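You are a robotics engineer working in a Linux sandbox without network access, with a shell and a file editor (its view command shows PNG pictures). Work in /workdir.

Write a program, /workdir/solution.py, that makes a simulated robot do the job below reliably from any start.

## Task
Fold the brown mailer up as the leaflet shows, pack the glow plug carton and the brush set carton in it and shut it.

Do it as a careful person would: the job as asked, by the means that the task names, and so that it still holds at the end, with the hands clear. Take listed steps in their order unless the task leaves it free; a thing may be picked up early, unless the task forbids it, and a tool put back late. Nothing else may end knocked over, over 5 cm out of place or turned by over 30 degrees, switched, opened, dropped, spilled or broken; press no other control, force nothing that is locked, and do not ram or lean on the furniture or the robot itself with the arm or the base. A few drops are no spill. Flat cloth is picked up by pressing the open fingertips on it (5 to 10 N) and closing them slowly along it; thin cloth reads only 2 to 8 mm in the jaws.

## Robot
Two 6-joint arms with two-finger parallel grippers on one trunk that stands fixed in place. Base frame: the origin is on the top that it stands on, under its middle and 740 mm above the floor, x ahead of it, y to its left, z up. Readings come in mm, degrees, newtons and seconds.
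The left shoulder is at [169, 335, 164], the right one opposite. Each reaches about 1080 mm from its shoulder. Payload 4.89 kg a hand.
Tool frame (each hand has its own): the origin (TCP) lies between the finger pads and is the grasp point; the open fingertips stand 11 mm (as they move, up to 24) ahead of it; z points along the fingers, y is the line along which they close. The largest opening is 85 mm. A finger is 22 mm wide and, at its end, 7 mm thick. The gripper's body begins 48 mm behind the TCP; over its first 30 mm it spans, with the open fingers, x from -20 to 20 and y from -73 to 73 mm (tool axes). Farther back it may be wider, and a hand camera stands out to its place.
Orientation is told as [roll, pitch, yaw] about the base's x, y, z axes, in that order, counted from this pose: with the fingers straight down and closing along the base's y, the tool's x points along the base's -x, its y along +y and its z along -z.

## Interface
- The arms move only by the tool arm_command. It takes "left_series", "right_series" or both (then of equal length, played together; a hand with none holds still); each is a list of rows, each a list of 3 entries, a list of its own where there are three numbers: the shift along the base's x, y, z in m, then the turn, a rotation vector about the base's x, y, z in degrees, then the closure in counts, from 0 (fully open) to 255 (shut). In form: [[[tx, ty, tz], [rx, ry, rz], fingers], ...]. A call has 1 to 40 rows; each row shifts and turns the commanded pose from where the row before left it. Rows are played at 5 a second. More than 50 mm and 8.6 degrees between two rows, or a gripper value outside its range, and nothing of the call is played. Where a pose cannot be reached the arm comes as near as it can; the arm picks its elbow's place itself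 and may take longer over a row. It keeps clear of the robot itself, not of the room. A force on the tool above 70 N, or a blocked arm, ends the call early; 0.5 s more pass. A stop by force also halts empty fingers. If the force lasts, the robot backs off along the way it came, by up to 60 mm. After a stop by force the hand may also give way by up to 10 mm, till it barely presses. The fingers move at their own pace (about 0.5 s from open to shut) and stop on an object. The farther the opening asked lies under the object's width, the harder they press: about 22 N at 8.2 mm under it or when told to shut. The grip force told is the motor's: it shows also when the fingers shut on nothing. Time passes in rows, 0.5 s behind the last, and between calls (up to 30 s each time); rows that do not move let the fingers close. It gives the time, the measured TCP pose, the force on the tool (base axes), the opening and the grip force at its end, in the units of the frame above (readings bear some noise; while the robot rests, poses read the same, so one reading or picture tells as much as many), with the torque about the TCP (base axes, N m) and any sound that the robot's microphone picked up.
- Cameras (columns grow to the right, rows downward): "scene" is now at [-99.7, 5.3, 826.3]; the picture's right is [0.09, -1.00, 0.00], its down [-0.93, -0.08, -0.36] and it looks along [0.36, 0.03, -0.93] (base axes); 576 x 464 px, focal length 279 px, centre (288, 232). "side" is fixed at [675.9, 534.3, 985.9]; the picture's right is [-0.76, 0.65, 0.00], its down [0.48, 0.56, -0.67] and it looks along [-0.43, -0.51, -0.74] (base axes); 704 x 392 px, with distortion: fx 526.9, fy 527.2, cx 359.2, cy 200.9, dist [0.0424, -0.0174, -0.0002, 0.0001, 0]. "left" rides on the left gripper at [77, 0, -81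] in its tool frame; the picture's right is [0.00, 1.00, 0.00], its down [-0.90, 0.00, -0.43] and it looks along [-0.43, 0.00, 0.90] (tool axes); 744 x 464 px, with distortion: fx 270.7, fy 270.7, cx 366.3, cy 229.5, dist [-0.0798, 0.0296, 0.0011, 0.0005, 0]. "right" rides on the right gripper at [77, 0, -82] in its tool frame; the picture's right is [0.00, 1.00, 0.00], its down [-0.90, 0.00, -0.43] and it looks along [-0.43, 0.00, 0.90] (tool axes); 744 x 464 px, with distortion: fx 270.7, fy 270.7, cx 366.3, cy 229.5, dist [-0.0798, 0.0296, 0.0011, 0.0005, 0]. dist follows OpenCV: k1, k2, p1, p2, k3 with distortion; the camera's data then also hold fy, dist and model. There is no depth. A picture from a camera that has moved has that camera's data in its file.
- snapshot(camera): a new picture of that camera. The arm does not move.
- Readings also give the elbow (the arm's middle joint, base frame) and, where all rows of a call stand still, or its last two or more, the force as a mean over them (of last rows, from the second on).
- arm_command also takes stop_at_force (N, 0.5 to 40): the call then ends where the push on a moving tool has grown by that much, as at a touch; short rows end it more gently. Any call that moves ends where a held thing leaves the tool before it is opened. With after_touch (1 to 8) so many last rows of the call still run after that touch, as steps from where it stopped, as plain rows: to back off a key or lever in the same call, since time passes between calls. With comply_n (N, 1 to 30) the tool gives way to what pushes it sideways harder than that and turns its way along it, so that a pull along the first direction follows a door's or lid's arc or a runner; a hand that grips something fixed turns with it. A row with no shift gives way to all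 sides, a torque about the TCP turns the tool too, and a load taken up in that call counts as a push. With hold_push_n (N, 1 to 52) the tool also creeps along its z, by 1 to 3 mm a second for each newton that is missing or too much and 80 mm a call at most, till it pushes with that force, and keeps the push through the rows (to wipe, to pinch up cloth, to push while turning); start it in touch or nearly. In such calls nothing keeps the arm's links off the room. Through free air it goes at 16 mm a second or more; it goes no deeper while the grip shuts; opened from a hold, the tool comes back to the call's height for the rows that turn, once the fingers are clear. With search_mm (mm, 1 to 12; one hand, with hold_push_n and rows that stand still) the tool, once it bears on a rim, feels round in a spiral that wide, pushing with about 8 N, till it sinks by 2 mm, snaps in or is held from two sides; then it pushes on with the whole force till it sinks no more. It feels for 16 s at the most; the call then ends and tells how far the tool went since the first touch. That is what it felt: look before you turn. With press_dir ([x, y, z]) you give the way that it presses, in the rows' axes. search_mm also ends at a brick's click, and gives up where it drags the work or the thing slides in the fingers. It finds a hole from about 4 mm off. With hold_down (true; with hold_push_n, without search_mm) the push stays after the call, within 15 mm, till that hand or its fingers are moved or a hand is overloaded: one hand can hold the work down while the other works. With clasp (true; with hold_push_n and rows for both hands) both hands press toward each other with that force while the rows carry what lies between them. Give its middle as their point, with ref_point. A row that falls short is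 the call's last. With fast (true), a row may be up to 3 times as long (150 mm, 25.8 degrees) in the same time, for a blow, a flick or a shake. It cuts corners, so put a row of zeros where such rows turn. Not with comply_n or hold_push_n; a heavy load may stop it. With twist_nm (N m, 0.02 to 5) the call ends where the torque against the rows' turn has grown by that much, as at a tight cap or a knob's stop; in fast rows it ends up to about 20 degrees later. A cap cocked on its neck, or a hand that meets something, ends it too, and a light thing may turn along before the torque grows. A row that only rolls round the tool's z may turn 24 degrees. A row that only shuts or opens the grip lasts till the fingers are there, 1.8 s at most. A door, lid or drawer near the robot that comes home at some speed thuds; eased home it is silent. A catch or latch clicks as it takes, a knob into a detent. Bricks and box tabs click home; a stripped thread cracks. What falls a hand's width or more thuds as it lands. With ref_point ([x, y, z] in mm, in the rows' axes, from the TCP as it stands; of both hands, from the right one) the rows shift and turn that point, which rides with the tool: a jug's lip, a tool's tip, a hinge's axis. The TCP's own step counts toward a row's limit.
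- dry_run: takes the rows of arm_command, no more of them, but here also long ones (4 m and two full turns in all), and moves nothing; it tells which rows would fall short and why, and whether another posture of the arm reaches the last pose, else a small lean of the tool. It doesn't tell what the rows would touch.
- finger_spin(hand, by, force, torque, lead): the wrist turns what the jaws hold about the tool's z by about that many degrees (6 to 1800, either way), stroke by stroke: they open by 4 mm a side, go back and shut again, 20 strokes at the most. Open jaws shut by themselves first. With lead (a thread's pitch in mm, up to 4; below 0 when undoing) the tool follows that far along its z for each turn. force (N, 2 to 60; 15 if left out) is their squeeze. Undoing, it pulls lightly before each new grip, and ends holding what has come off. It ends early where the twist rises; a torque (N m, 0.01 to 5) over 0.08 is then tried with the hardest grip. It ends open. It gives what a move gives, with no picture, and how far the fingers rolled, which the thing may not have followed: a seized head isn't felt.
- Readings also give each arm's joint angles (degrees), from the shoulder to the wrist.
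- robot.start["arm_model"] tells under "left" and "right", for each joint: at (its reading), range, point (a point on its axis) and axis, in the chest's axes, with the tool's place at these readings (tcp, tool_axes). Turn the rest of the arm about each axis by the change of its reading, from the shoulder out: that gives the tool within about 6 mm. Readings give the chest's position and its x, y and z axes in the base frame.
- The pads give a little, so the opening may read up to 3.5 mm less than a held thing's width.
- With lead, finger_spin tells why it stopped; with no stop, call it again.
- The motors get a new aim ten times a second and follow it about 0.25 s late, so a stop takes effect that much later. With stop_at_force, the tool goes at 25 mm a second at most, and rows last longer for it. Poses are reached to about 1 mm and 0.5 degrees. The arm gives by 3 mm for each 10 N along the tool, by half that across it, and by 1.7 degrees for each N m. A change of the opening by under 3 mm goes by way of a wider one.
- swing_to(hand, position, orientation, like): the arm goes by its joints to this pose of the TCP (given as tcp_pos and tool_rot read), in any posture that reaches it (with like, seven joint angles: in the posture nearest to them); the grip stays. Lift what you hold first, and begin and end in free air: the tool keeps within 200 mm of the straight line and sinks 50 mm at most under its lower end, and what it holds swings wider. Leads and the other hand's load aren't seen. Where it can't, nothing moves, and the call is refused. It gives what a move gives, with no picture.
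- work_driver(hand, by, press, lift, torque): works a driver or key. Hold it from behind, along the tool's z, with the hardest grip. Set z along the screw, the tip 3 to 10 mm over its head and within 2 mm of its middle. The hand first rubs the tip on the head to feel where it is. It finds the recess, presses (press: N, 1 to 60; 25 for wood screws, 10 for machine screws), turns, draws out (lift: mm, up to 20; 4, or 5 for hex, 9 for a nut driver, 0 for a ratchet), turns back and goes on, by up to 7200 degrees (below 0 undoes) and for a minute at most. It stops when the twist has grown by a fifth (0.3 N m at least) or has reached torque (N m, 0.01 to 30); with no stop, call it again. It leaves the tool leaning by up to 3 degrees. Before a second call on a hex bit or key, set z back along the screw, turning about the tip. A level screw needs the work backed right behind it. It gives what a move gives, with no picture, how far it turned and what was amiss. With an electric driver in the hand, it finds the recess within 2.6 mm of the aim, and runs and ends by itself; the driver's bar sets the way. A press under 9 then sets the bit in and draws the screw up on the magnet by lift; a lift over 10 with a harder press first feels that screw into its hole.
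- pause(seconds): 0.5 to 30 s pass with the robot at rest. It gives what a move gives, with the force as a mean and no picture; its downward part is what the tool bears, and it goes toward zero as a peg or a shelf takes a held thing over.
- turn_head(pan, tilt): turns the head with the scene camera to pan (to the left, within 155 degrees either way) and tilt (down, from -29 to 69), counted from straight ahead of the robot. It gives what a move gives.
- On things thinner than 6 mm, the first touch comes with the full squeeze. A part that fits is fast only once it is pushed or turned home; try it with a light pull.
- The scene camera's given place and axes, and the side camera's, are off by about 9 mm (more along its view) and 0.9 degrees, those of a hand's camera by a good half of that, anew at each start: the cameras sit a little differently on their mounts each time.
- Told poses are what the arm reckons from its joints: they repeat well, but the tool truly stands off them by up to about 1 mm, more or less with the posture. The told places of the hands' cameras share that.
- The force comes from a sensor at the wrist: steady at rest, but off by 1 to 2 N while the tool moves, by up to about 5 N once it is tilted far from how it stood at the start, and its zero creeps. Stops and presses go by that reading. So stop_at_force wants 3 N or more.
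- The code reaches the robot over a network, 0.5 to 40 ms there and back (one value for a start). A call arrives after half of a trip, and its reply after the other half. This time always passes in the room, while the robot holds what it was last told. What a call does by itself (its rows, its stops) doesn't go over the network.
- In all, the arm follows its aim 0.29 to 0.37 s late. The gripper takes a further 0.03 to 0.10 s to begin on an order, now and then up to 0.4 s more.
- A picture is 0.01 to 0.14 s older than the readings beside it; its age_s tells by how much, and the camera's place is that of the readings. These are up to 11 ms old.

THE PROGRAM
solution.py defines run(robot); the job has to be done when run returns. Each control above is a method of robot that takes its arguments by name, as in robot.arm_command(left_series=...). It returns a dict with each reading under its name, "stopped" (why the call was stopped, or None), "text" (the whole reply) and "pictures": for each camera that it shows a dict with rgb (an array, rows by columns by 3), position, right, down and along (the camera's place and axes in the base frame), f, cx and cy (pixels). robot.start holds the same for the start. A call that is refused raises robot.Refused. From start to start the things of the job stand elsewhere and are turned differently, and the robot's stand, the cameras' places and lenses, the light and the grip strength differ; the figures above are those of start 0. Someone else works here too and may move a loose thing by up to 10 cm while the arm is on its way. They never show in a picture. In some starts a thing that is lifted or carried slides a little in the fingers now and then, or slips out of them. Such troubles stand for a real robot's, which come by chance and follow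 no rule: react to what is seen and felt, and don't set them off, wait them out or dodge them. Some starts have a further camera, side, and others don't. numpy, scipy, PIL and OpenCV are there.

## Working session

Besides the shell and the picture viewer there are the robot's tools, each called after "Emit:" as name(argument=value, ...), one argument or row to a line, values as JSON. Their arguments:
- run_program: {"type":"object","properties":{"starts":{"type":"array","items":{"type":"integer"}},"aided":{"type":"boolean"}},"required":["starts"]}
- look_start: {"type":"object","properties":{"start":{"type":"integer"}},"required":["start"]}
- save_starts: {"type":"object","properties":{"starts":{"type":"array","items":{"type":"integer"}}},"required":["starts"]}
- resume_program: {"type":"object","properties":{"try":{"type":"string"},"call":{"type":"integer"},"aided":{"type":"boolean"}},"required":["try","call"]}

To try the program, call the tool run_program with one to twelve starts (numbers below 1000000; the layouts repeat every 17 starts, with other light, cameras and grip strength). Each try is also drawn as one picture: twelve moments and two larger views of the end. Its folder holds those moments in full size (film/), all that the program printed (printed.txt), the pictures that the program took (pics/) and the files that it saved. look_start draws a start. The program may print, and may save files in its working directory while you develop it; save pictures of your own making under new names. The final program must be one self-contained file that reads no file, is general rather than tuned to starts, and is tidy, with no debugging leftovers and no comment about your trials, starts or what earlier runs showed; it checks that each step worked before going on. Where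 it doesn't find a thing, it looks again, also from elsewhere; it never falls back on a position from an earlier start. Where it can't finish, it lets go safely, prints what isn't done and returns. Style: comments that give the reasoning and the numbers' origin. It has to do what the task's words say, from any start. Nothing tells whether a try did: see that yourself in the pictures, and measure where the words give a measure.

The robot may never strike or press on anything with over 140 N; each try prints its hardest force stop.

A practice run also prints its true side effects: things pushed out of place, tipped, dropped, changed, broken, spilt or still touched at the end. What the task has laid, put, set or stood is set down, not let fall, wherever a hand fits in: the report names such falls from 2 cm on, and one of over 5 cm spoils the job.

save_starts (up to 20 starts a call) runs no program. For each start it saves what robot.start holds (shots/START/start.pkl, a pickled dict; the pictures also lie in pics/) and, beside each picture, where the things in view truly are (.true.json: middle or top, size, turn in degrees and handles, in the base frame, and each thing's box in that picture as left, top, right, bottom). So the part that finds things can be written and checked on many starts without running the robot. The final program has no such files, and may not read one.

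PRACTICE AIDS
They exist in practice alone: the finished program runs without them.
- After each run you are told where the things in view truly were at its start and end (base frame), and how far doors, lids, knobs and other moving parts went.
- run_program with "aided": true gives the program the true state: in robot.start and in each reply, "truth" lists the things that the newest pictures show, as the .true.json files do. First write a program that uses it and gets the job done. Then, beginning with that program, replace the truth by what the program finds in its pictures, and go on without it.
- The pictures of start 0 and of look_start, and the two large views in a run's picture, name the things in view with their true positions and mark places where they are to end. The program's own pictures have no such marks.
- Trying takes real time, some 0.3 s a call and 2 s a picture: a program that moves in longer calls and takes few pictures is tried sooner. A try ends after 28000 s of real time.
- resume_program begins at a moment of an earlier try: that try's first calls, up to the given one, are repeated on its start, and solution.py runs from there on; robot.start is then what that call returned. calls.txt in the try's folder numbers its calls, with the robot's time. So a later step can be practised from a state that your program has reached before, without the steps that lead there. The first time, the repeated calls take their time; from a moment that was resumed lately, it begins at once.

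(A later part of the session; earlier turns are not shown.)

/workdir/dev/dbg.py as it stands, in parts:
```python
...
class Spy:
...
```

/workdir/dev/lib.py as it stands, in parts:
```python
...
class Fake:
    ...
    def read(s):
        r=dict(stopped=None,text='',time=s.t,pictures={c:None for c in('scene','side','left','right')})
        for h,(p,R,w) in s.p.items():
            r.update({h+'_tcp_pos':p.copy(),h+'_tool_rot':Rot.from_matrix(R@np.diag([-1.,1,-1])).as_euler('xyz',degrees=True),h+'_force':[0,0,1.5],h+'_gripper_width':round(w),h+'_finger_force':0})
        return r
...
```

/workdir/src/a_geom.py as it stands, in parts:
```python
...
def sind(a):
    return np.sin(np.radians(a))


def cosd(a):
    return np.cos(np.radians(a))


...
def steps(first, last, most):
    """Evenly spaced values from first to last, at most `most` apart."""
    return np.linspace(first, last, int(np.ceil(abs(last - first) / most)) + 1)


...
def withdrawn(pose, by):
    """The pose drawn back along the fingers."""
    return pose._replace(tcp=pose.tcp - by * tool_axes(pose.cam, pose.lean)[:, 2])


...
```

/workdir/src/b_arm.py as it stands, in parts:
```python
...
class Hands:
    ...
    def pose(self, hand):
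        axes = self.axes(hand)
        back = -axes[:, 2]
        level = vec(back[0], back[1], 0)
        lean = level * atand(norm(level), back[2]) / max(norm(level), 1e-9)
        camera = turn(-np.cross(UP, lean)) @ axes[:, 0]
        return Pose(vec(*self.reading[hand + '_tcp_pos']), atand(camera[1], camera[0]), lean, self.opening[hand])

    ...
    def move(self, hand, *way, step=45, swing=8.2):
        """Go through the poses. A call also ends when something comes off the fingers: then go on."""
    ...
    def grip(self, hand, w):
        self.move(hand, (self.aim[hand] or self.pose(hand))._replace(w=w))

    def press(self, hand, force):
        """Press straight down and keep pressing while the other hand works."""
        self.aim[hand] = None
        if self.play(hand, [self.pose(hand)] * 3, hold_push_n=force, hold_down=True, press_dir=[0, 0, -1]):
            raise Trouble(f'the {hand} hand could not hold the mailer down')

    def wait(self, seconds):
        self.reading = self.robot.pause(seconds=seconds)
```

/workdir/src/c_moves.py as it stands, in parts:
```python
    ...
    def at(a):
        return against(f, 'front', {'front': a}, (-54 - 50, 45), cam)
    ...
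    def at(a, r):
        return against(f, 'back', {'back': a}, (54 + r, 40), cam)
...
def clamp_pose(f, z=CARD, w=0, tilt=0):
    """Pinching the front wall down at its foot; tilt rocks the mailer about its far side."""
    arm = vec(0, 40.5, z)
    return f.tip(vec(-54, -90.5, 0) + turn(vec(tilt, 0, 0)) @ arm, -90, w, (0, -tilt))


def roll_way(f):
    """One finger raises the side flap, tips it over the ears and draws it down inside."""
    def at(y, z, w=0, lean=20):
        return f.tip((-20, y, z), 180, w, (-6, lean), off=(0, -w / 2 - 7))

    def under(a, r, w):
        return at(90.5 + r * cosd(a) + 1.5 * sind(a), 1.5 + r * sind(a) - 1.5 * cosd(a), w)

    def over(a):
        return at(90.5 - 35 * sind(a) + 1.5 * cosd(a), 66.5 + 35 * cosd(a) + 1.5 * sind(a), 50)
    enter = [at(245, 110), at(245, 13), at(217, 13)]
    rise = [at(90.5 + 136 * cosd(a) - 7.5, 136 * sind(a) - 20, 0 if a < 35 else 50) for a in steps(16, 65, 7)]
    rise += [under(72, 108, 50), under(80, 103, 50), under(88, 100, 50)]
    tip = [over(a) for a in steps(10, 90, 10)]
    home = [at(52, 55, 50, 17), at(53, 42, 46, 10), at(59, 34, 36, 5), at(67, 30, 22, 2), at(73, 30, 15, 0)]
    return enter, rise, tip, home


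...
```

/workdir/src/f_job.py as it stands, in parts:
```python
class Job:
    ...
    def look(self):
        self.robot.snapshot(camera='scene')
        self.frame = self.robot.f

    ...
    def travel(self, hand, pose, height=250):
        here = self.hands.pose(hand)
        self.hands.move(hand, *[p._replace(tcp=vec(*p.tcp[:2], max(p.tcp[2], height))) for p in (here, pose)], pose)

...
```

View /workdir/pics/t.png

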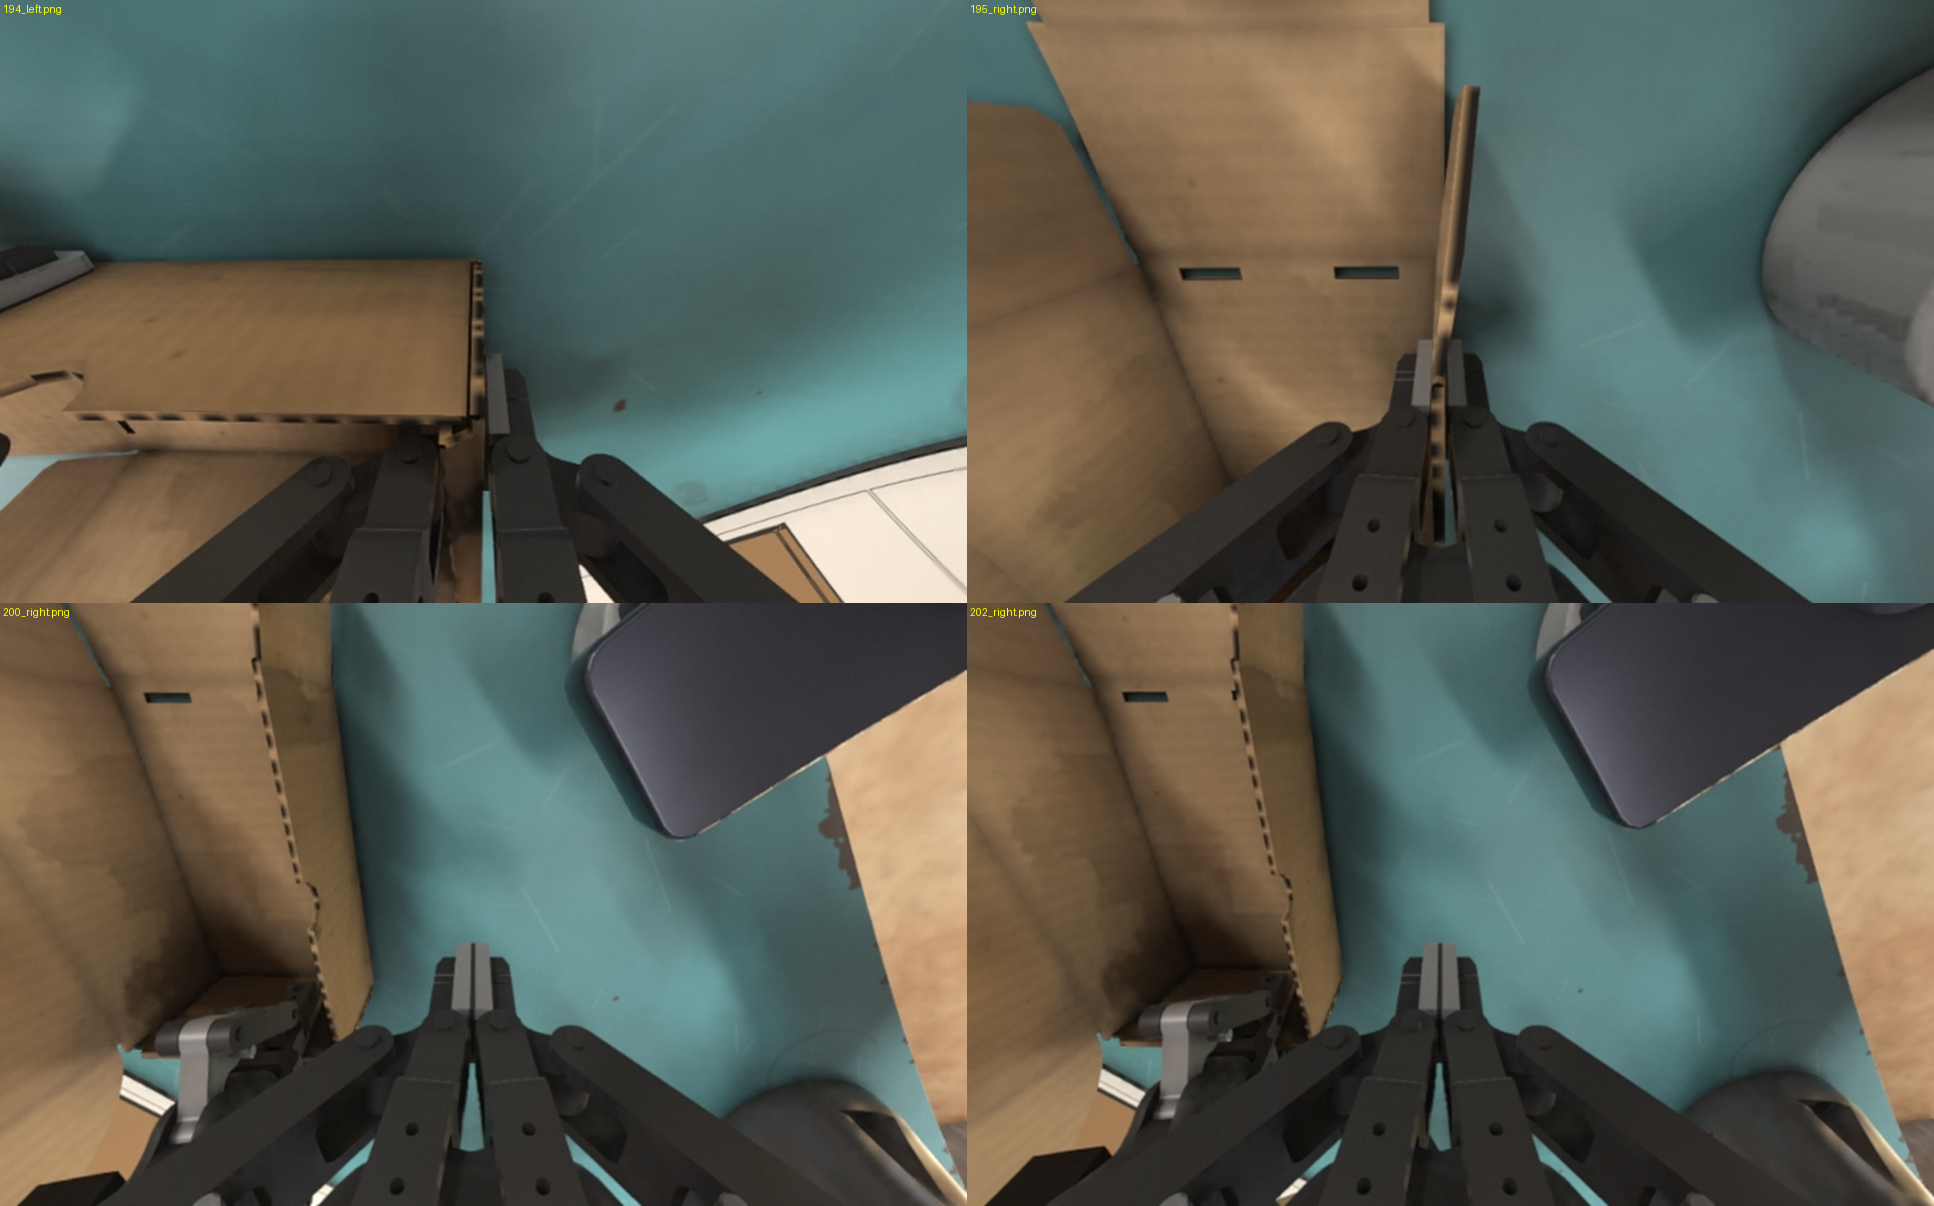

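```bash
cd /workdir; grep -E '^#(7|14) ' runs/035_start12/log.txt | cut -c1-120; cat >> src/c_moves.py <<'E'


def nudge_way(f):
    """A fingertip behind the wing rocks the back wall forward: it then settles at its most upright."""
    return [f.tip((x, 108, z), 180) for x, z in ((105, 215), (105, 135), (30, 135), (100, 135), (100, 215))]
E
cat > solution.py <<'E'
import sys; sys.path.insert(0,'/workdir/dev')
from dbg import *
def run(robot):
    robot=Spy(robot); j=Job(robot); j.look(); H=j.hands; f=j.frame
    H.press('right',20)
    way=nudge_way(f); j.travel('left',way[0]); H.move('left',*way[1:],step=20); j.look()
    enter,rise,tip,home=roll_way(f)
    H.move('right',clamp_pose(f,8,0,8),swing=2)
    j.travel('left',enter[0]); H.move('left',*enter[1:],step=20)
    H.move('right',clamp_pose(f,6),swing=2); H.press('right',25); j.look()
    H.move('left',*rise,step=15); j.look()
    H.move('left',*tip,step=10); j.look(); robot.show=True
    H.move('left',*home,step=6); j.look()
    H.move('left',*[f.tip((-20,87.3,29),180,0,(-6,0))]*3); j.look()
    H.move('left',f.tip((-20,87.3,18),180,0,(-6,0)),step=3); j.look()
    H.grip('left',25); H.move('left',withdrawn(H.pose('left'),100)); j.look()
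E
```

```text
#7 159s r15 tip[-13.7 -44.6  34.7] F[-8.5 -2.2 15.4] w0.0 oF[-1.9  3.  24.9] el144 j7 -57 
#14 178s r22 tip[ 13.2 -40.3  37.5] F[ 8.1 -3.5 16.8] w0.0 oF[-2.   1.9 24.4] el141 j7 -59 
```

Emit:
resume_program(
  try="037_start12",
  call=126,
  aided=true,
)

```text
start 12: the program ran to its end; ended at 293 s after 24 calls; force stops 0; side effects: post box is still touched; post box front is still touched; picture: runs/040_start12/film.png
truly, at the start (base frame, mm): brown mailer middle [168.0, 50.0, 2.0], turned -101.0 degrees; glow plug carton middle [295.0, 311.0, 9.0], turned -126.0 degrees; brown mailer inside top [172.0, 50.0, 3.0], turned -101.0 degrees; brush set carton middle [22.0, -226.0, 10.0], turned -38.0 degrees; leaflet middle [571.0, 148.0, 133.0], turned -87.0 degrees; pen pot middle [710.0, 500.0, 49.0], turned -90.0 degrees; brown mailer tuck flap middle [416.0, 2.0, 2.0], turned to -0.0 degrees (shut 90.0, open 0.0); brown mailer lid middle [337.0, 18.0, 2.0], turned to -0.0 degrees (shut 90.0, open 0.0); brown mailer right lid wing middle [317.0, -84.0, 2.0], turned to 0.0 degrees (shut 90.0, open 0.0); brown mailer left lid wing middle [356.0, 119.0, 2.0], turned to 0.0 degrees (shut 90.0, open 0.0); brown mailer left inner wall middle [206.0, 241.0, 2.0], turned to 0.0 degrees (shut 90.0, open 0.0); notebook middle [660.0, -320.0, 7.0], turned -102.0 degrees
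truly, at the end (base frame, mm): brown mailer middle [236.0, -52.0, 2.0], turned -127.0 degrees; glow plug carton middle [295.0, 311.0, 9.0], turned -126.0 degrees; brown mailer inside top [240.0, -54.0, 3.0], turned -127.0 degrees; brush set carton middle [22.0, -226.0, 10.0], turned -38.0 degrees; brown mailer front wall middle [193.0, -19.0, 34.0], turned to 90.0 degrees (shut 90.0, open 0.0); brown mailer right front ear middle [124.0, -106.0, 33.0], turned to -6.0 degrees (shut 90.0, open 0.0); brown mailer left inner wall middle [300.0, 32.0, 74.0], turned to 71.9 degrees (shut 90.0, open 0.0); brown mailer right outer wall middle [162.0, -150.0, 2.0], turned to 0.7 degrees (shut 90.0, open 0.0); brown mailer left lid wing middle [346.0, -6.0, 119.0], turned to 9.8 degrees (shut 90.0, open 0.0); brown mailer left wall top middle [317.0, 54.0, 55.0], turned to 28.6 degrees (shut 90.0, open 0.0); brown mailer left front ear middle [266.0, 36.0, 33.0], turned to 89.3 degrees (shut 90.0, open 0.0); brown mailer tuck flap middle [267.0, -75.0, 178.0], turned to 78.0 degrees (shut 90.0, open 0.0); brown mailer back wall middle [282.0, -86.0, 34.0], turned to 84.4 degrees (shut 90.0, open 0.0); brown mailer left outer wall middle [304.0, 37.0, 27.0], turned to 50.7 degrees (shut 90.0, open 0.0); brown mailer right wall top middle [140.0, -179.0, 2.0], turned to 0.0 degrees (shut 90.0, open 0.0); brown mailer left back ear middle [317.0, -1.0, 35.0], turned to 84.3 degrees (shut 90.0, open 0.0)
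truly, parts that move: brown mailer tuck flap turns from 90 (shut) to 0 (open) degrees: -0 at the start, -0 to 78 on the way, 78 at the end; brown mailer lid turns from 90 (shut) to 0 (open) degrees: -0 at the start, -0 to 2.3 on the way, 2.2 at the end; brown mailer right lid wing turns from 90 (shut) to 0 (open) degrees: 0 at the start, 0 to 0.2 on the way, 0.2 at the end; brown mailer left lid wing turns from 90 (shut) to 0 (open) degrees: 0 at the start, 0 to 9.8 on the way, 9.8 at the end; brown mailer left inner wall turns from 90 (shut) to 0 (open) degrees: 0 at the start, 0 to 130.6 on the way, 71.9 at the end; brown mailer front wall turns from 90 (shut) to 0 (open) degrees: 78 at the start, 78 to 90.3 on the way, 90 at the end; brown mailer right front ear turns from 90 (shut) to 0 (open) degrees: -6.1 at the start, -6.1 to -6 on the way, -6 at the end; brown mailer right outer wall turns from 90 (shut) to 0 (open) degrees: 0.1 at the start, 0.1 to 2.6 on the way, 0.7 at the end
#1 scene front=90 fe-=-6 back=78 be-=-9 fe+=90 be+=84 at[236.0, -52.0, 2.0] -37 tilt0
#5 scene front=90 fe-=-6 back=86 w+=10 be-=-9 fe+=90 tuck=78 lid=2 at[236.0, -49.0, 2.0] -36 tilt0
#11 scene front=90 i+=7 fe-=-6 t+=6 back=85 be-=-9 fe+=89 lid=2 at[234.0, -55.0, 2.0] -38 tilt0
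#13 scene i+=74 front=90 t+=13 fe-=-6 fe+=89 o+=49 w+=10 be+=84 back=84 be-=-9 at[235.0, -54.0, 2.0] -38 tilt0
#15 scene t+=11 i+=98 fe+=89 o+=85 front=90 fe-=-6 be+=89 w+=10 back=84 be-=-9 at[235.0, -53.0, 2.0] -37 tilt0
#16 287s l7 tip[-20.2  83.7  29.3] F[-1.  -4.2  2.9] w18.8 oF[ 0.1 -7.2 26.1] el134 j7 8 
#17 scene fe+=90 i+=131 t+=34 o+=90 front=90 be+=90 fe-=-6 w+=10 back=84 be-=-9 at[236.0, -52.0, 2.0] -37 tilt0
#18 288s l3 tip[-20.5  85.2  28.9] F[-1.1  3.4  6.1] w12.8 oF[ 0.2 -6.1 25.4] el134 j7 8 
#19 scene fe+=90 i+=126 t+=47 o+=90 front=90 be+=90 fe-=-6 w+=10 back=84 be-=-9 at[236.0, -52.0, 2.0] -37 tilt0
#20 290s l4 tip[-19.7  87.   23.2] F[-1.8 11.7 21.6] w9.2 oF[ 0.4 -4.5 21.5] el134 j7 7 
#21 scene fe+=90 i+=121 o+=90 t+=59 front=90 be+=90 fe-=-6 w+=10 back=84 be-=-9 at[236.0, -52.0, 2.0] -37 tilt0
#22 292s l1 tip[-19.9  86.9  23.7] F[-0.1 -1.7  1.4] w25.2 oF[ 0.2 -5.9 25.1] el134 j7 7 
#23 293s l3 tip[-30.8  82.3 121.7] F[-0.9 -0.2  1. ] w25.2 oF[ 0.5 -4.3 23.1] el128 j7 8 
#24 scene front=90 fe-=-6 i+=72 w+=10 t+=29 fe+=89 tuck=78 back=84 o+=51 be+=84 at[236.0, -52.0, 2.0] -37 tilt0
```

```bash
cd /workdir; sed -n '2,14p' runs/040_start12/log.txt | cut -c1-110; cat > solution.py <<'E'
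import sys; sys.path.insert(0,'/workdir/dev')
from dbg import *
def run(robot):
    robot=Spy(robot); j=Job(robot); j.look(); H=j.hands; f=j.frame; robot.show=True
    for y,z in ((87.3,12),(87.3,6),(87.3,0),(92,-3),(82,-3)):
        H.move('left',f.tip((-20,y,z),180,0,(-6,0)),step=3); j.look()
    H.wait(4); j.look()
    H.grip('left',25); H.move('left',withdrawn(H.pose('left'),100)); j.look()
E
```

```text
#2 261s r3 tip[-53.8 -49.5   7.2] F[ 0.4 -4.8 20. ] w2.8 oF[-0.5 -0.1  0.6] el141 j7 0 
#3 263s l10 tip[105.3 107.4 215.8] F[-0.7  0.2  0.3] w0.0 oF[ 0.3 -4.3 19.3] el97 j7 3 
#4 268s l17 tip[ 99.4 108.7 214.2] F[-0.   0.4  0. ] w0.0 oF[-1.3 -3.3 19.3] el98 j7 4 
#5 scene front=90 fe-=-6 back=86 w+=10 be-=-9 fe+=90 tuck=78 lid=2 at[236.0, -49.0, 2.0] -36 tilt0
#6 269s r5 tip[-52.7 -53.6   8.3] F[0.8 1.6 4.6] w2.8 oF[0.3 0.3 0.2] el147 j7 1 
#7 272s l9 tip[-13.6 249.2 107.9] F[ 0.4 -0.2  1.2] w0.0 oF[0.4 1.5 3.4] el133 j7 -32 
#8 274s l7 tip[-13.  224.6  11.6] F[0.9 8.4 0.4] w0.0 oF[-0.3 -6.   4.5] el141 j7 -28 
#9 276s r4 tip[-53.5 -53.7   5.8] F[ -1.  -14.8   2.8] w3.2 oF[ 1.7 13.2  2.6] el142 j7 0 
#10 277s r3 tip[-53.5 -53.1   4.7] F[ -0.4 -16.7  21.3] w3.2 oF[ 1.3 13.2  2.4] el142 j7 0 
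#11 scene front=90 i+=7 fe-=-6 t+=6 back=85 be-=-9 fe+=89 lid=2 at[234.0, -55.0, 2.0] -38 tilt0
#12 281s l19 tip[-23.2 125.   88.9] F[0.2 1.8 1.3] w50.4 oF[-1.5 -9.  23.1] el136 j7 -12 
#13 scene i+=74 front=90 t+=13 fe-=-6 fe+=89 o+=49 w+=10 be+=84 back=84 be-=-9 at[235.0, -54.0, 2.0] -38 tilt0
#14 285s l9 tip[-22.4  83.7  56.3] F[0.3 0.7 2.6] w50.8 oF[ 0.2 -8.7 26. ] el138 j7 -5 
```

Emit:
resume_program(
  try="040_start12",
  call=147,
  aided=true,
)

```text
start 12: the program ran to its end; ended at 307 s after 17 calls; force stops 0; side effects: post box is still touched; post box front is still touched; picture: runs/041_start12/film.png
truly, at the start (base frame, mm): brown mailer middle [168.0, 50.0, 2.0], turned -101.0 degrees; glow plug carton middle [295.0, 311.0, 9.0], turned -126.0 degrees; brown mailer inside top [172.0, 50.0, 3.0], turned -101.0 degrees; brush set carton middle [22.0, -226.0, 10.0], turned -38.0 degrees; leaflet middle [571.0, 148.0, 133.0], turned -87.0 degrees; pen pot middle [710.0, 500.0, 49.0], turned -90.0 degrees; brown mailer tuck flap middle [416.0, 2.0, 2.0], turned to -0.0 degrees (shut 90.0, open 0.0); brown mailer lid middle [337.0, 18.0, 2.0], turned to -0.0 degrees (shut 90.0, open 0.0); brown mailer right lid wing middle [317.0, -84.0, 2.0], turned to 0.0 degrees (shut 90.0, open 0.0); brown mailer left lid wing middle [356.0, 119.0, 2.0], turned to 0.0 degrees (shut 90.0, open 0.0); brown mailer left inner wall middle [206.0, 241.0, 2.0], turned to 0.0 degrees (shut 90.0, open 0.0); notebook middle [660.0, -320.0, 7.0], turned -102.0 degrees
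truly, at the end (base frame, mm): brown mailer middle [236.0, -53.0, 2.0], turned -127.0 degrees; glow plug carton middle [295.0, 311.0, 9.0], turned -126.0 degrees; brush set carton middle [22.0, -226.0, 10.0], turned -38.0 degrees; brown mailer front wall middle [193.0, -21.0, 34.0], turned to 89.8 degrees (shut 90.0, open 0.0); brown mailer right front ear middle [124.0, -107.0, 33.0], turned to -6.0 degrees (shut 90.0, open 0.0); brown mailer left inner wall middle [298.0, 27.0, 70.0], turned to 72.0 degrees (shut 90.0, open 0.0); brown mailer left wall top middle [316.0, 51.0, 56.0], turned to 36.5 degrees (shut 90.0, open 0.0); brown mailer left front ear middle [265.0, 35.0, 33.0], turned to 89.5 degrees (shut 90.0, open 0.0); brown mailer right outer wall middle [161.0, -152.0, 2.0], turned to 0.7 degrees (shut 90.0, open 0.0); brown mailer left lid wing middle [349.0, -10.0, 119.0], turned to 9.8 degrees (shut 90.0, open 0.0); brown mailer left outer wall middle [304.0, 35.0, 27.0], turned to 51.7 degrees (shut 90.0, open 0.0); brown mailer left back ear middle [318.0, -3.0, 35.0], turned to 84.3 degrees (shut 90.0, open 0.0); brown mailer back wall middle [283.0, -89.0, 34.0], turned to 82.7 degrees (shut 90.0, open 0.0); brown mailer tuck flap middle [272.0, -81.0, 179.0], turned to 78.0 degrees (shut 90.0, open 0.0); brown mailer right wall top middle [140.0, -180.0, 2.0], turned to 0.0 degrees (shut 90.0, open 0.0); brown mailer lid middle [290.0, -94.0, 118.0], turned to 1.7 degrees (shut 90.0, open 0.0)
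truly, parts that move: brown mailer tuck flap turns from 90 (shut) to 0 (open) degrees: -0 at the start, -0 to 78 on the way, 78 at the end; brown mailer lid turns from 90 (shut) to 0 (open) degrees: -0 at the start, -0 to 2.3 on the way, 1.7 at the end; brown mailer right lid wing turns from 90 (shut) to 0 (open) degrees: 0 at the start, 0 to 0.2 on the way, 0.2 at the end; brown mailer left lid wing turns from 90 (shut) to 0 (open) degrees: 0 at the start, 0 to 9.8 on the way, 9.8 at the end; brown mailer left inner wall turns from 90 (shut) to 0 (open) degrees: 0 at the start, 0 to 130.6 on the way, 72 at the end; brown mailer front wall turns from 90 (shut) to 0 (open) degrees: 89.7 at the start, 89.7 to 90.3 on the way, 89.8 at the end; brown mailer right front ear turns from 90 (shut) to 0 (open) degrees: -6.1 at the start, -6.1 to -6 on the way, -6 at the end; brown mailer right outer wall turns from 90 (shut) to 0 (open) degrees: 0.2 at the start, 0.2 to 2.6 on the way, 0.7 at the end
#1 scene i+=120 o+=90 t+=59 front=90 be+=90 fe-=-6 w+=10 back=84 be-=-9 lid=2 at[236.0, -52.0, 2.0] -37 tilt0
#2 292s l4 tip[-18.7  86.9  17.1] F[-1.6 10.6 34.7] w9.6 oF[ 0.5 -6.9 26. ] el135 j7 7 
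#3 scene i+=119 o+=90 t+=60 front=90 be+=90 fe-=-6 w+=10 back=85 be-=-9 lid=2 at[236.0, -52.0, 2.0] -37 tilt0
#4 293s l2 tip[-18.4  87.2  11.3] F[-1.8 11.  35.5] w9.6 oF[ 0.3 -5.9 23. ] el135 j7 7 
#5 scene o+=90 i+=119 t+=61 front=90 be+=90 fe-=-6 w+=10 back=85 be-=-9 lid=2 at[236.0, -52.0, 2.0] -37 tilt0
#6 294s l2 tip[-17.9  87.    4.7] F[-1.2 11.  33.5] w9.6 oF[ 0.2 -7.4 26.6] el135 j7 7 
#7 scene o+=90 i+=118 t+=62 front=90 be+=90 fe-=-6 back=85 w+=10 be-=-9 lid=2 at[236.0, -52.0, 2.0] -37 tilt0
#8 296s l2 tip[-17.9  87.1   4.3] F[-0.5 -1.4 37.9] w9.6 oF[ 0.3 -6.4 24.4] el136 j7 7 
#9 scene o+=90 i+=117 t+=63 front=90 be+=90 fe-=-6 back=85 w+=10 be-=-9 lid=2 at[236.0, -52.0, 2.0] -37 tilt0
#10 297s l4 tip[-17.7  86.6   4.1] F[-0.9 28.  40.7] w9.2 oF[ 0.4 -6.2 24.5] el135 j7 8 
#11 scene o+=90 i+=116 t+=64 front=90 be+=90 fe-=-6 back=85 w+=10 be-=-9 lid=2 at[236.0, -52.0, 2.0] -37 tilt0
#12 pause {'seconds': 4}
#13 scene o+=90 i+=115 t+=64 front=90 be+=90 fe-=-6 back=85 w+=10 be-=-9 lid=2 at[236.0, -53.0, 2.0] -37 tilt0
#14 304s l1 tip[-18.2  80.8   1.7] F[ 4.2  5.5 31.2] w28.0 oF[-2.1 -8.  28.5] el135 j7 9 
#15 305s l3 tip[-25.8  79.   32.7] F[ 0.1 -1.3  1.7] w38.8 oF[ 1.1 -7.7 22.2] el134 j7 9 stopped in row 3 (left hand): the held thing left the tool; the commanded pose is now the measured one
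#16 307s l3 tip[-28.7  80.8  99.1] F[ 0.1 -0.3  0.1] w25.2 oF[ 1.4 -7.3 25.2] el130 j7 9 
#17 scene front=90 fe-=-6 i+=72 t+=36 fe+=90 w+=10 o+=52 be+=84 back=83 tuck=78 lid=2 at[236.0, -53.0, 2.0] -37 tilt0
```

```bash
cd /workdir; python3 - <<'E'
p='src/c_moves.py'; s=open(p).read()
s=s.replace('''    def over(a):
        return at(90.5 - 35 * sind(a) + 1.5 * cosd(a), 66.5 + 35 * cosd(a) + 1.5 * sind(a), 50)
''','''    def over(a, r):
        return at(90.5 - r * sind(a) + 1.5 * cosd(a), 66.5 + r * cosd(a) + 1.5 * sind(a), 50, 20 - a / 10)
''')
s=s.replace("tip = [over(a) for a in steps(10, 90, 10)]","tip = [over(a, r) for a, r in ((10, 32), (25, 28), (40, 23), (55, 19), (70, 17), (90, 16))] + [at(74.5, 62, 50, 11)]")
s=s.replace("home = [at(52, 55, 50, 17), at(53, 42, 46, 10),","home = [at(68, 66, 50, 12), at(56, 62, 50, 15), at(52, 55, 50, 15), at(53, 42, 46, 10),")
s=s.replace("(30, 135)","(56, 135)")
open(p,'w').write(s)
E
cat > solution.py <<'E'
import sys; sys.path.insert(0,'/workdir/dev')
from dbg import *
def run(robot):
    robot=Spy(robot); j=Job(robot); j.look(); H=j.hands; f=j.frame
    enter,rise,tip,home=roll_way(f); robot.show=True
    H.move('left',*tip[:4],step=10); j.look()
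    H.move('left',*tip[4:],step=5); j.look(); H.wait(5); j.look()
    H.move('left',*home[:3],step=6); j.look()
    H.move('left',*home[3:],step=6); j.look()
    for w in (11,0):
        H.move('left',*[f.tip((-20,87.3,26),180,w,(-6,0))]*2); j.look()
    H.grip('left',25); H.move('left',withdrawn(H.pose('left'),100)); j.look()
E
```

```text
(no output)
```

Emit:
resume_program(
  try="037_start12",
  call=135,
  aided=true,
)

```text
start 12: the program ran to its end; ended at 292 s after 18 calls; force stops 0; side effects: post box front is still touched; picture: runs/042_start12/film.png
truly, at the start (base frame, mm): brown mailer middle [168.0, 50.0, 2.0], turned -101.0 degrees; glow plug carton middle [295.0, 311.0, 9.0], turned -126.0 degrees; brown mailer inside top [172.0, 50.0, 3.0], turned -101.0 degrees; brush set carton middle [22.0, -226.0, 10.0], turned -38.0 degrees; leaflet middle [571.0, 148.0, 133.0], turned -87.0 degrees; pen pot middle [710.0, 500.0, 49.0], turned -90.0 degrees; brown mailer tuck flap middle [416.0, 2.0, 2.0], turned to -0.0 degrees (shut 90.0, open 0.0); brown mailer lid middle [337.0, 18.0, 2.0], turned to -0.0 degrees (shut 90.0, open 0.0); brown mailer right lid wing middle [317.0, -84.0, 2.0], turned to 0.0 degrees (shut 90.0, open 0.0); brown mailer left lid wing middle [356.0, 119.0, 2.0], turned to 0.0 degrees (shut 90.0, open 0.0); brown mailer left inner wall middle [206.0, 241.0, 2.0], turned to 0.0 degrees (shut 90.0, open 0.0); notebook middle [660.0, -320.0, 7.0], turned -102.0 degrees
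truly, at the end (base frame, mm): brown mailer middle [237.0, -49.0, 2.0], turned -127.0 degrees; glow plug carton middle [295.0, 311.0, 9.0], turned -126.0 degrees; brush set carton middle [22.0, -226.0, 10.0], turned -38.0 degrees; brown mailer front wall middle [194.0, -17.0, 34.0], turned to 90.1 degrees (shut 90.0, open 0.0); brown mailer right front ear middle [125.0, -104.0, 33.0], turned to -6.9 degrees (shut 90.0, open 0.0); brown mailer left inner wall middle [299.0, 33.0, 73.0], turned to 60.3 degrees (shut 90.0, open 0.0); brown mailer right outer wall middle [163.0, -148.0, 2.0], turned to 0.8 degrees (shut 90.0, open 0.0); brown mailer left wall top middle [317.0, 56.0, 56.0], turned to 42.4 degrees (shut 90.0, open 0.0); brown mailer left lid wing middle [357.0, -10.0, 118.0], turned to 0.8 degrees (shut 90.0, open 0.0); brown mailer left front ear middle [266.0, 39.0, 33.0], turned to 89.4 degrees (shut 90.0, open 0.0); brown mailer back wall middle [285.0, -85.0, 34.0], turned to 80.7 degrees (shut 90.0, open 0.0); brown mailer right wall top middle [141.0, -176.0, 3.0], turned to 1.1 degrees (shut 90.0, open 0.0); brown mailer tuck flap middle [279.0, -81.0, 180.0], turned to 77.6 degrees (shut 90.0, open 0.0); brown mailer left outer wall middle [305.0, 40.0, 27.0], turned to 50.9 degrees (shut 90.0, open 0.0); brown mailer right back ear middle [220.0, -176.0, 32.0], turned to -8.7 degrees (shut 90.0, open 0.0); brown mailer left back ear middle [320.0, 1.0, 36.0], turned to 84.3 degrees (shut 90.0, open 0.0)
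truly, parts that move: brown mailer tuck flap turns from 90 (shut) to 0 (open) degrees: -0 at the start, -0 to 77.6 on the way, 77.6 at the end; brown mailer lid turns from 90 (shut) to 0 (open) degrees: -0 at the start, -0 to 1.2 on the way, 1.2 at the end; brown mailer right lid wing turns from 90 (shut) to 0 (open) degrees: 0 at the start, 0 to 0.2 on the way, 0.2 at the end; brown mailer left lid wing turns from 90 (shut) to 0 (open) degrees: 0 at the start, 0 to 0.8 on the way, 0.8 at the end; brown mailer left inner wall turns from 90 (shut) to 0 (open) degrees: 0 at the start, 0 to 112 on the way, 60.3 at the end; brown mailer front wall turns from 90 (shut) to 0 (open) degrees: 89.7 at the start, 89.7 to 90.4 on the way, 90.1 at the end; brown mailer right front ear turns from 90 (shut) to 0 (open) degrees: -6.1 at the start, -7.4 to -6.1 on the way, -6.9 at the end; brown mailer right outer wall turns from 90 (shut) to 0 (open) degrees: 0.2 at the start, 0.2 to 6.2 on the way, 0.8 at the end
#1 scene i+=5 front=90 t+=10 fe-=-7 o+=84 fe+=90 be+=88 back=78 be-=-9 at[237.0, -51.0, 2.0] -37 tilt0
#2 274s l4 tip[-18.7 106.1  73.4] F[0.7 0.9 8.1] w50.8 oF[ 0.7 -6.9 25.3] el136 j7 -6 
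#3 scene t+=39 front=90 i+=12 fe-=-7 o+=90 be+=91 back=78 be-=-9 at[237.0, -50.0, 2.0] -37 tilt0
#4 276s l4 tip[-18.5 104.   61.3] F[ 0.9 -0.1 13.5] w52.0 oF[ 0.6 -6.2 23.8] el136 j7 -3 
#5 scene t+=74 front=90 o+=88 i+=48 fe-=-7 be+=90 back=78 be-=-9 at[237.0, -50.0, 2.0] -37 tilt0
#6 pause {'seconds': 5}
#7 scene t+=75 front=90 o+=88 i+=48 fe-=-7 be+=89 back=79 be-=-9 at[237.0, -50.0, 2.0] -37 tilt0
#8 284s l7 tip[-19.2  81.7  48.5] F[0.1 0.5 4.2] w52.0 oF[ 0.6 -6.9 26.5] el137 j7 -2 
#9 scene t+=73 o+=90 i+=54 front=90 fe-=-7 be+=95 back=80 be-=-9 at[237.0, -50.0, 2.0] -37 tilt0
#10 286s l5 tip[-19.6  84.4  31.4] F[ 1.1 -3.8  4.4] w16.0 oF[ 0.3 -6.  23.9] el134 j7 7 
#11 scene t+=70 i+=100 o+=89 front=90 fe-=-7 be+=89 back=80 be-=-9 at[237.0, -50.0, 2.0] -37 tilt0
#12 287s l2 tip[-19.4  85.9  28.7] F[-1.   1.4  8.9] w12.4 oF[ 0.3 -6.  24.6] el134 j7 7 
#13 scene i+=108 t+=68 o+=90 front=90 be+=90 fe-=-7 back=80 be-=-9 at[237.0, -50.0, 2.0] -37 tilt0
#14 289s l2 tip[-19.5  87.3  28.1] F[-1.   4.9  7. ] w9.2 oF[ 0.2 -5.7 24.2] el134 j7 7 
#15 scene i+=112 t+=68 o+=90 front=90 be+=90 fe-=-7 back=80 be-=-9 at[237.0, -50.0, 2.0] -37 tilt0
#16 290s l1 tip[-19.6  87.2  28.8] F[-0.3 -1.6  1.6] w25.6 oF[ 0.3 -6.3 24.9] el134 j7 7 
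#17 292s l3 tip[-30.7  86.8 127.9] F[ 0.4 -1.  -0.1] w25.2 oF[ 1.  -3.6 26.1] el128 j7 7 
#18 scene front=90 fe-=-7 i+=60 t+=42 fe+=89 back=81 tuck=78 o+=51 be-=-9 be+=84 at[237.0, -49.0, 2.0] -37 tilt0
```

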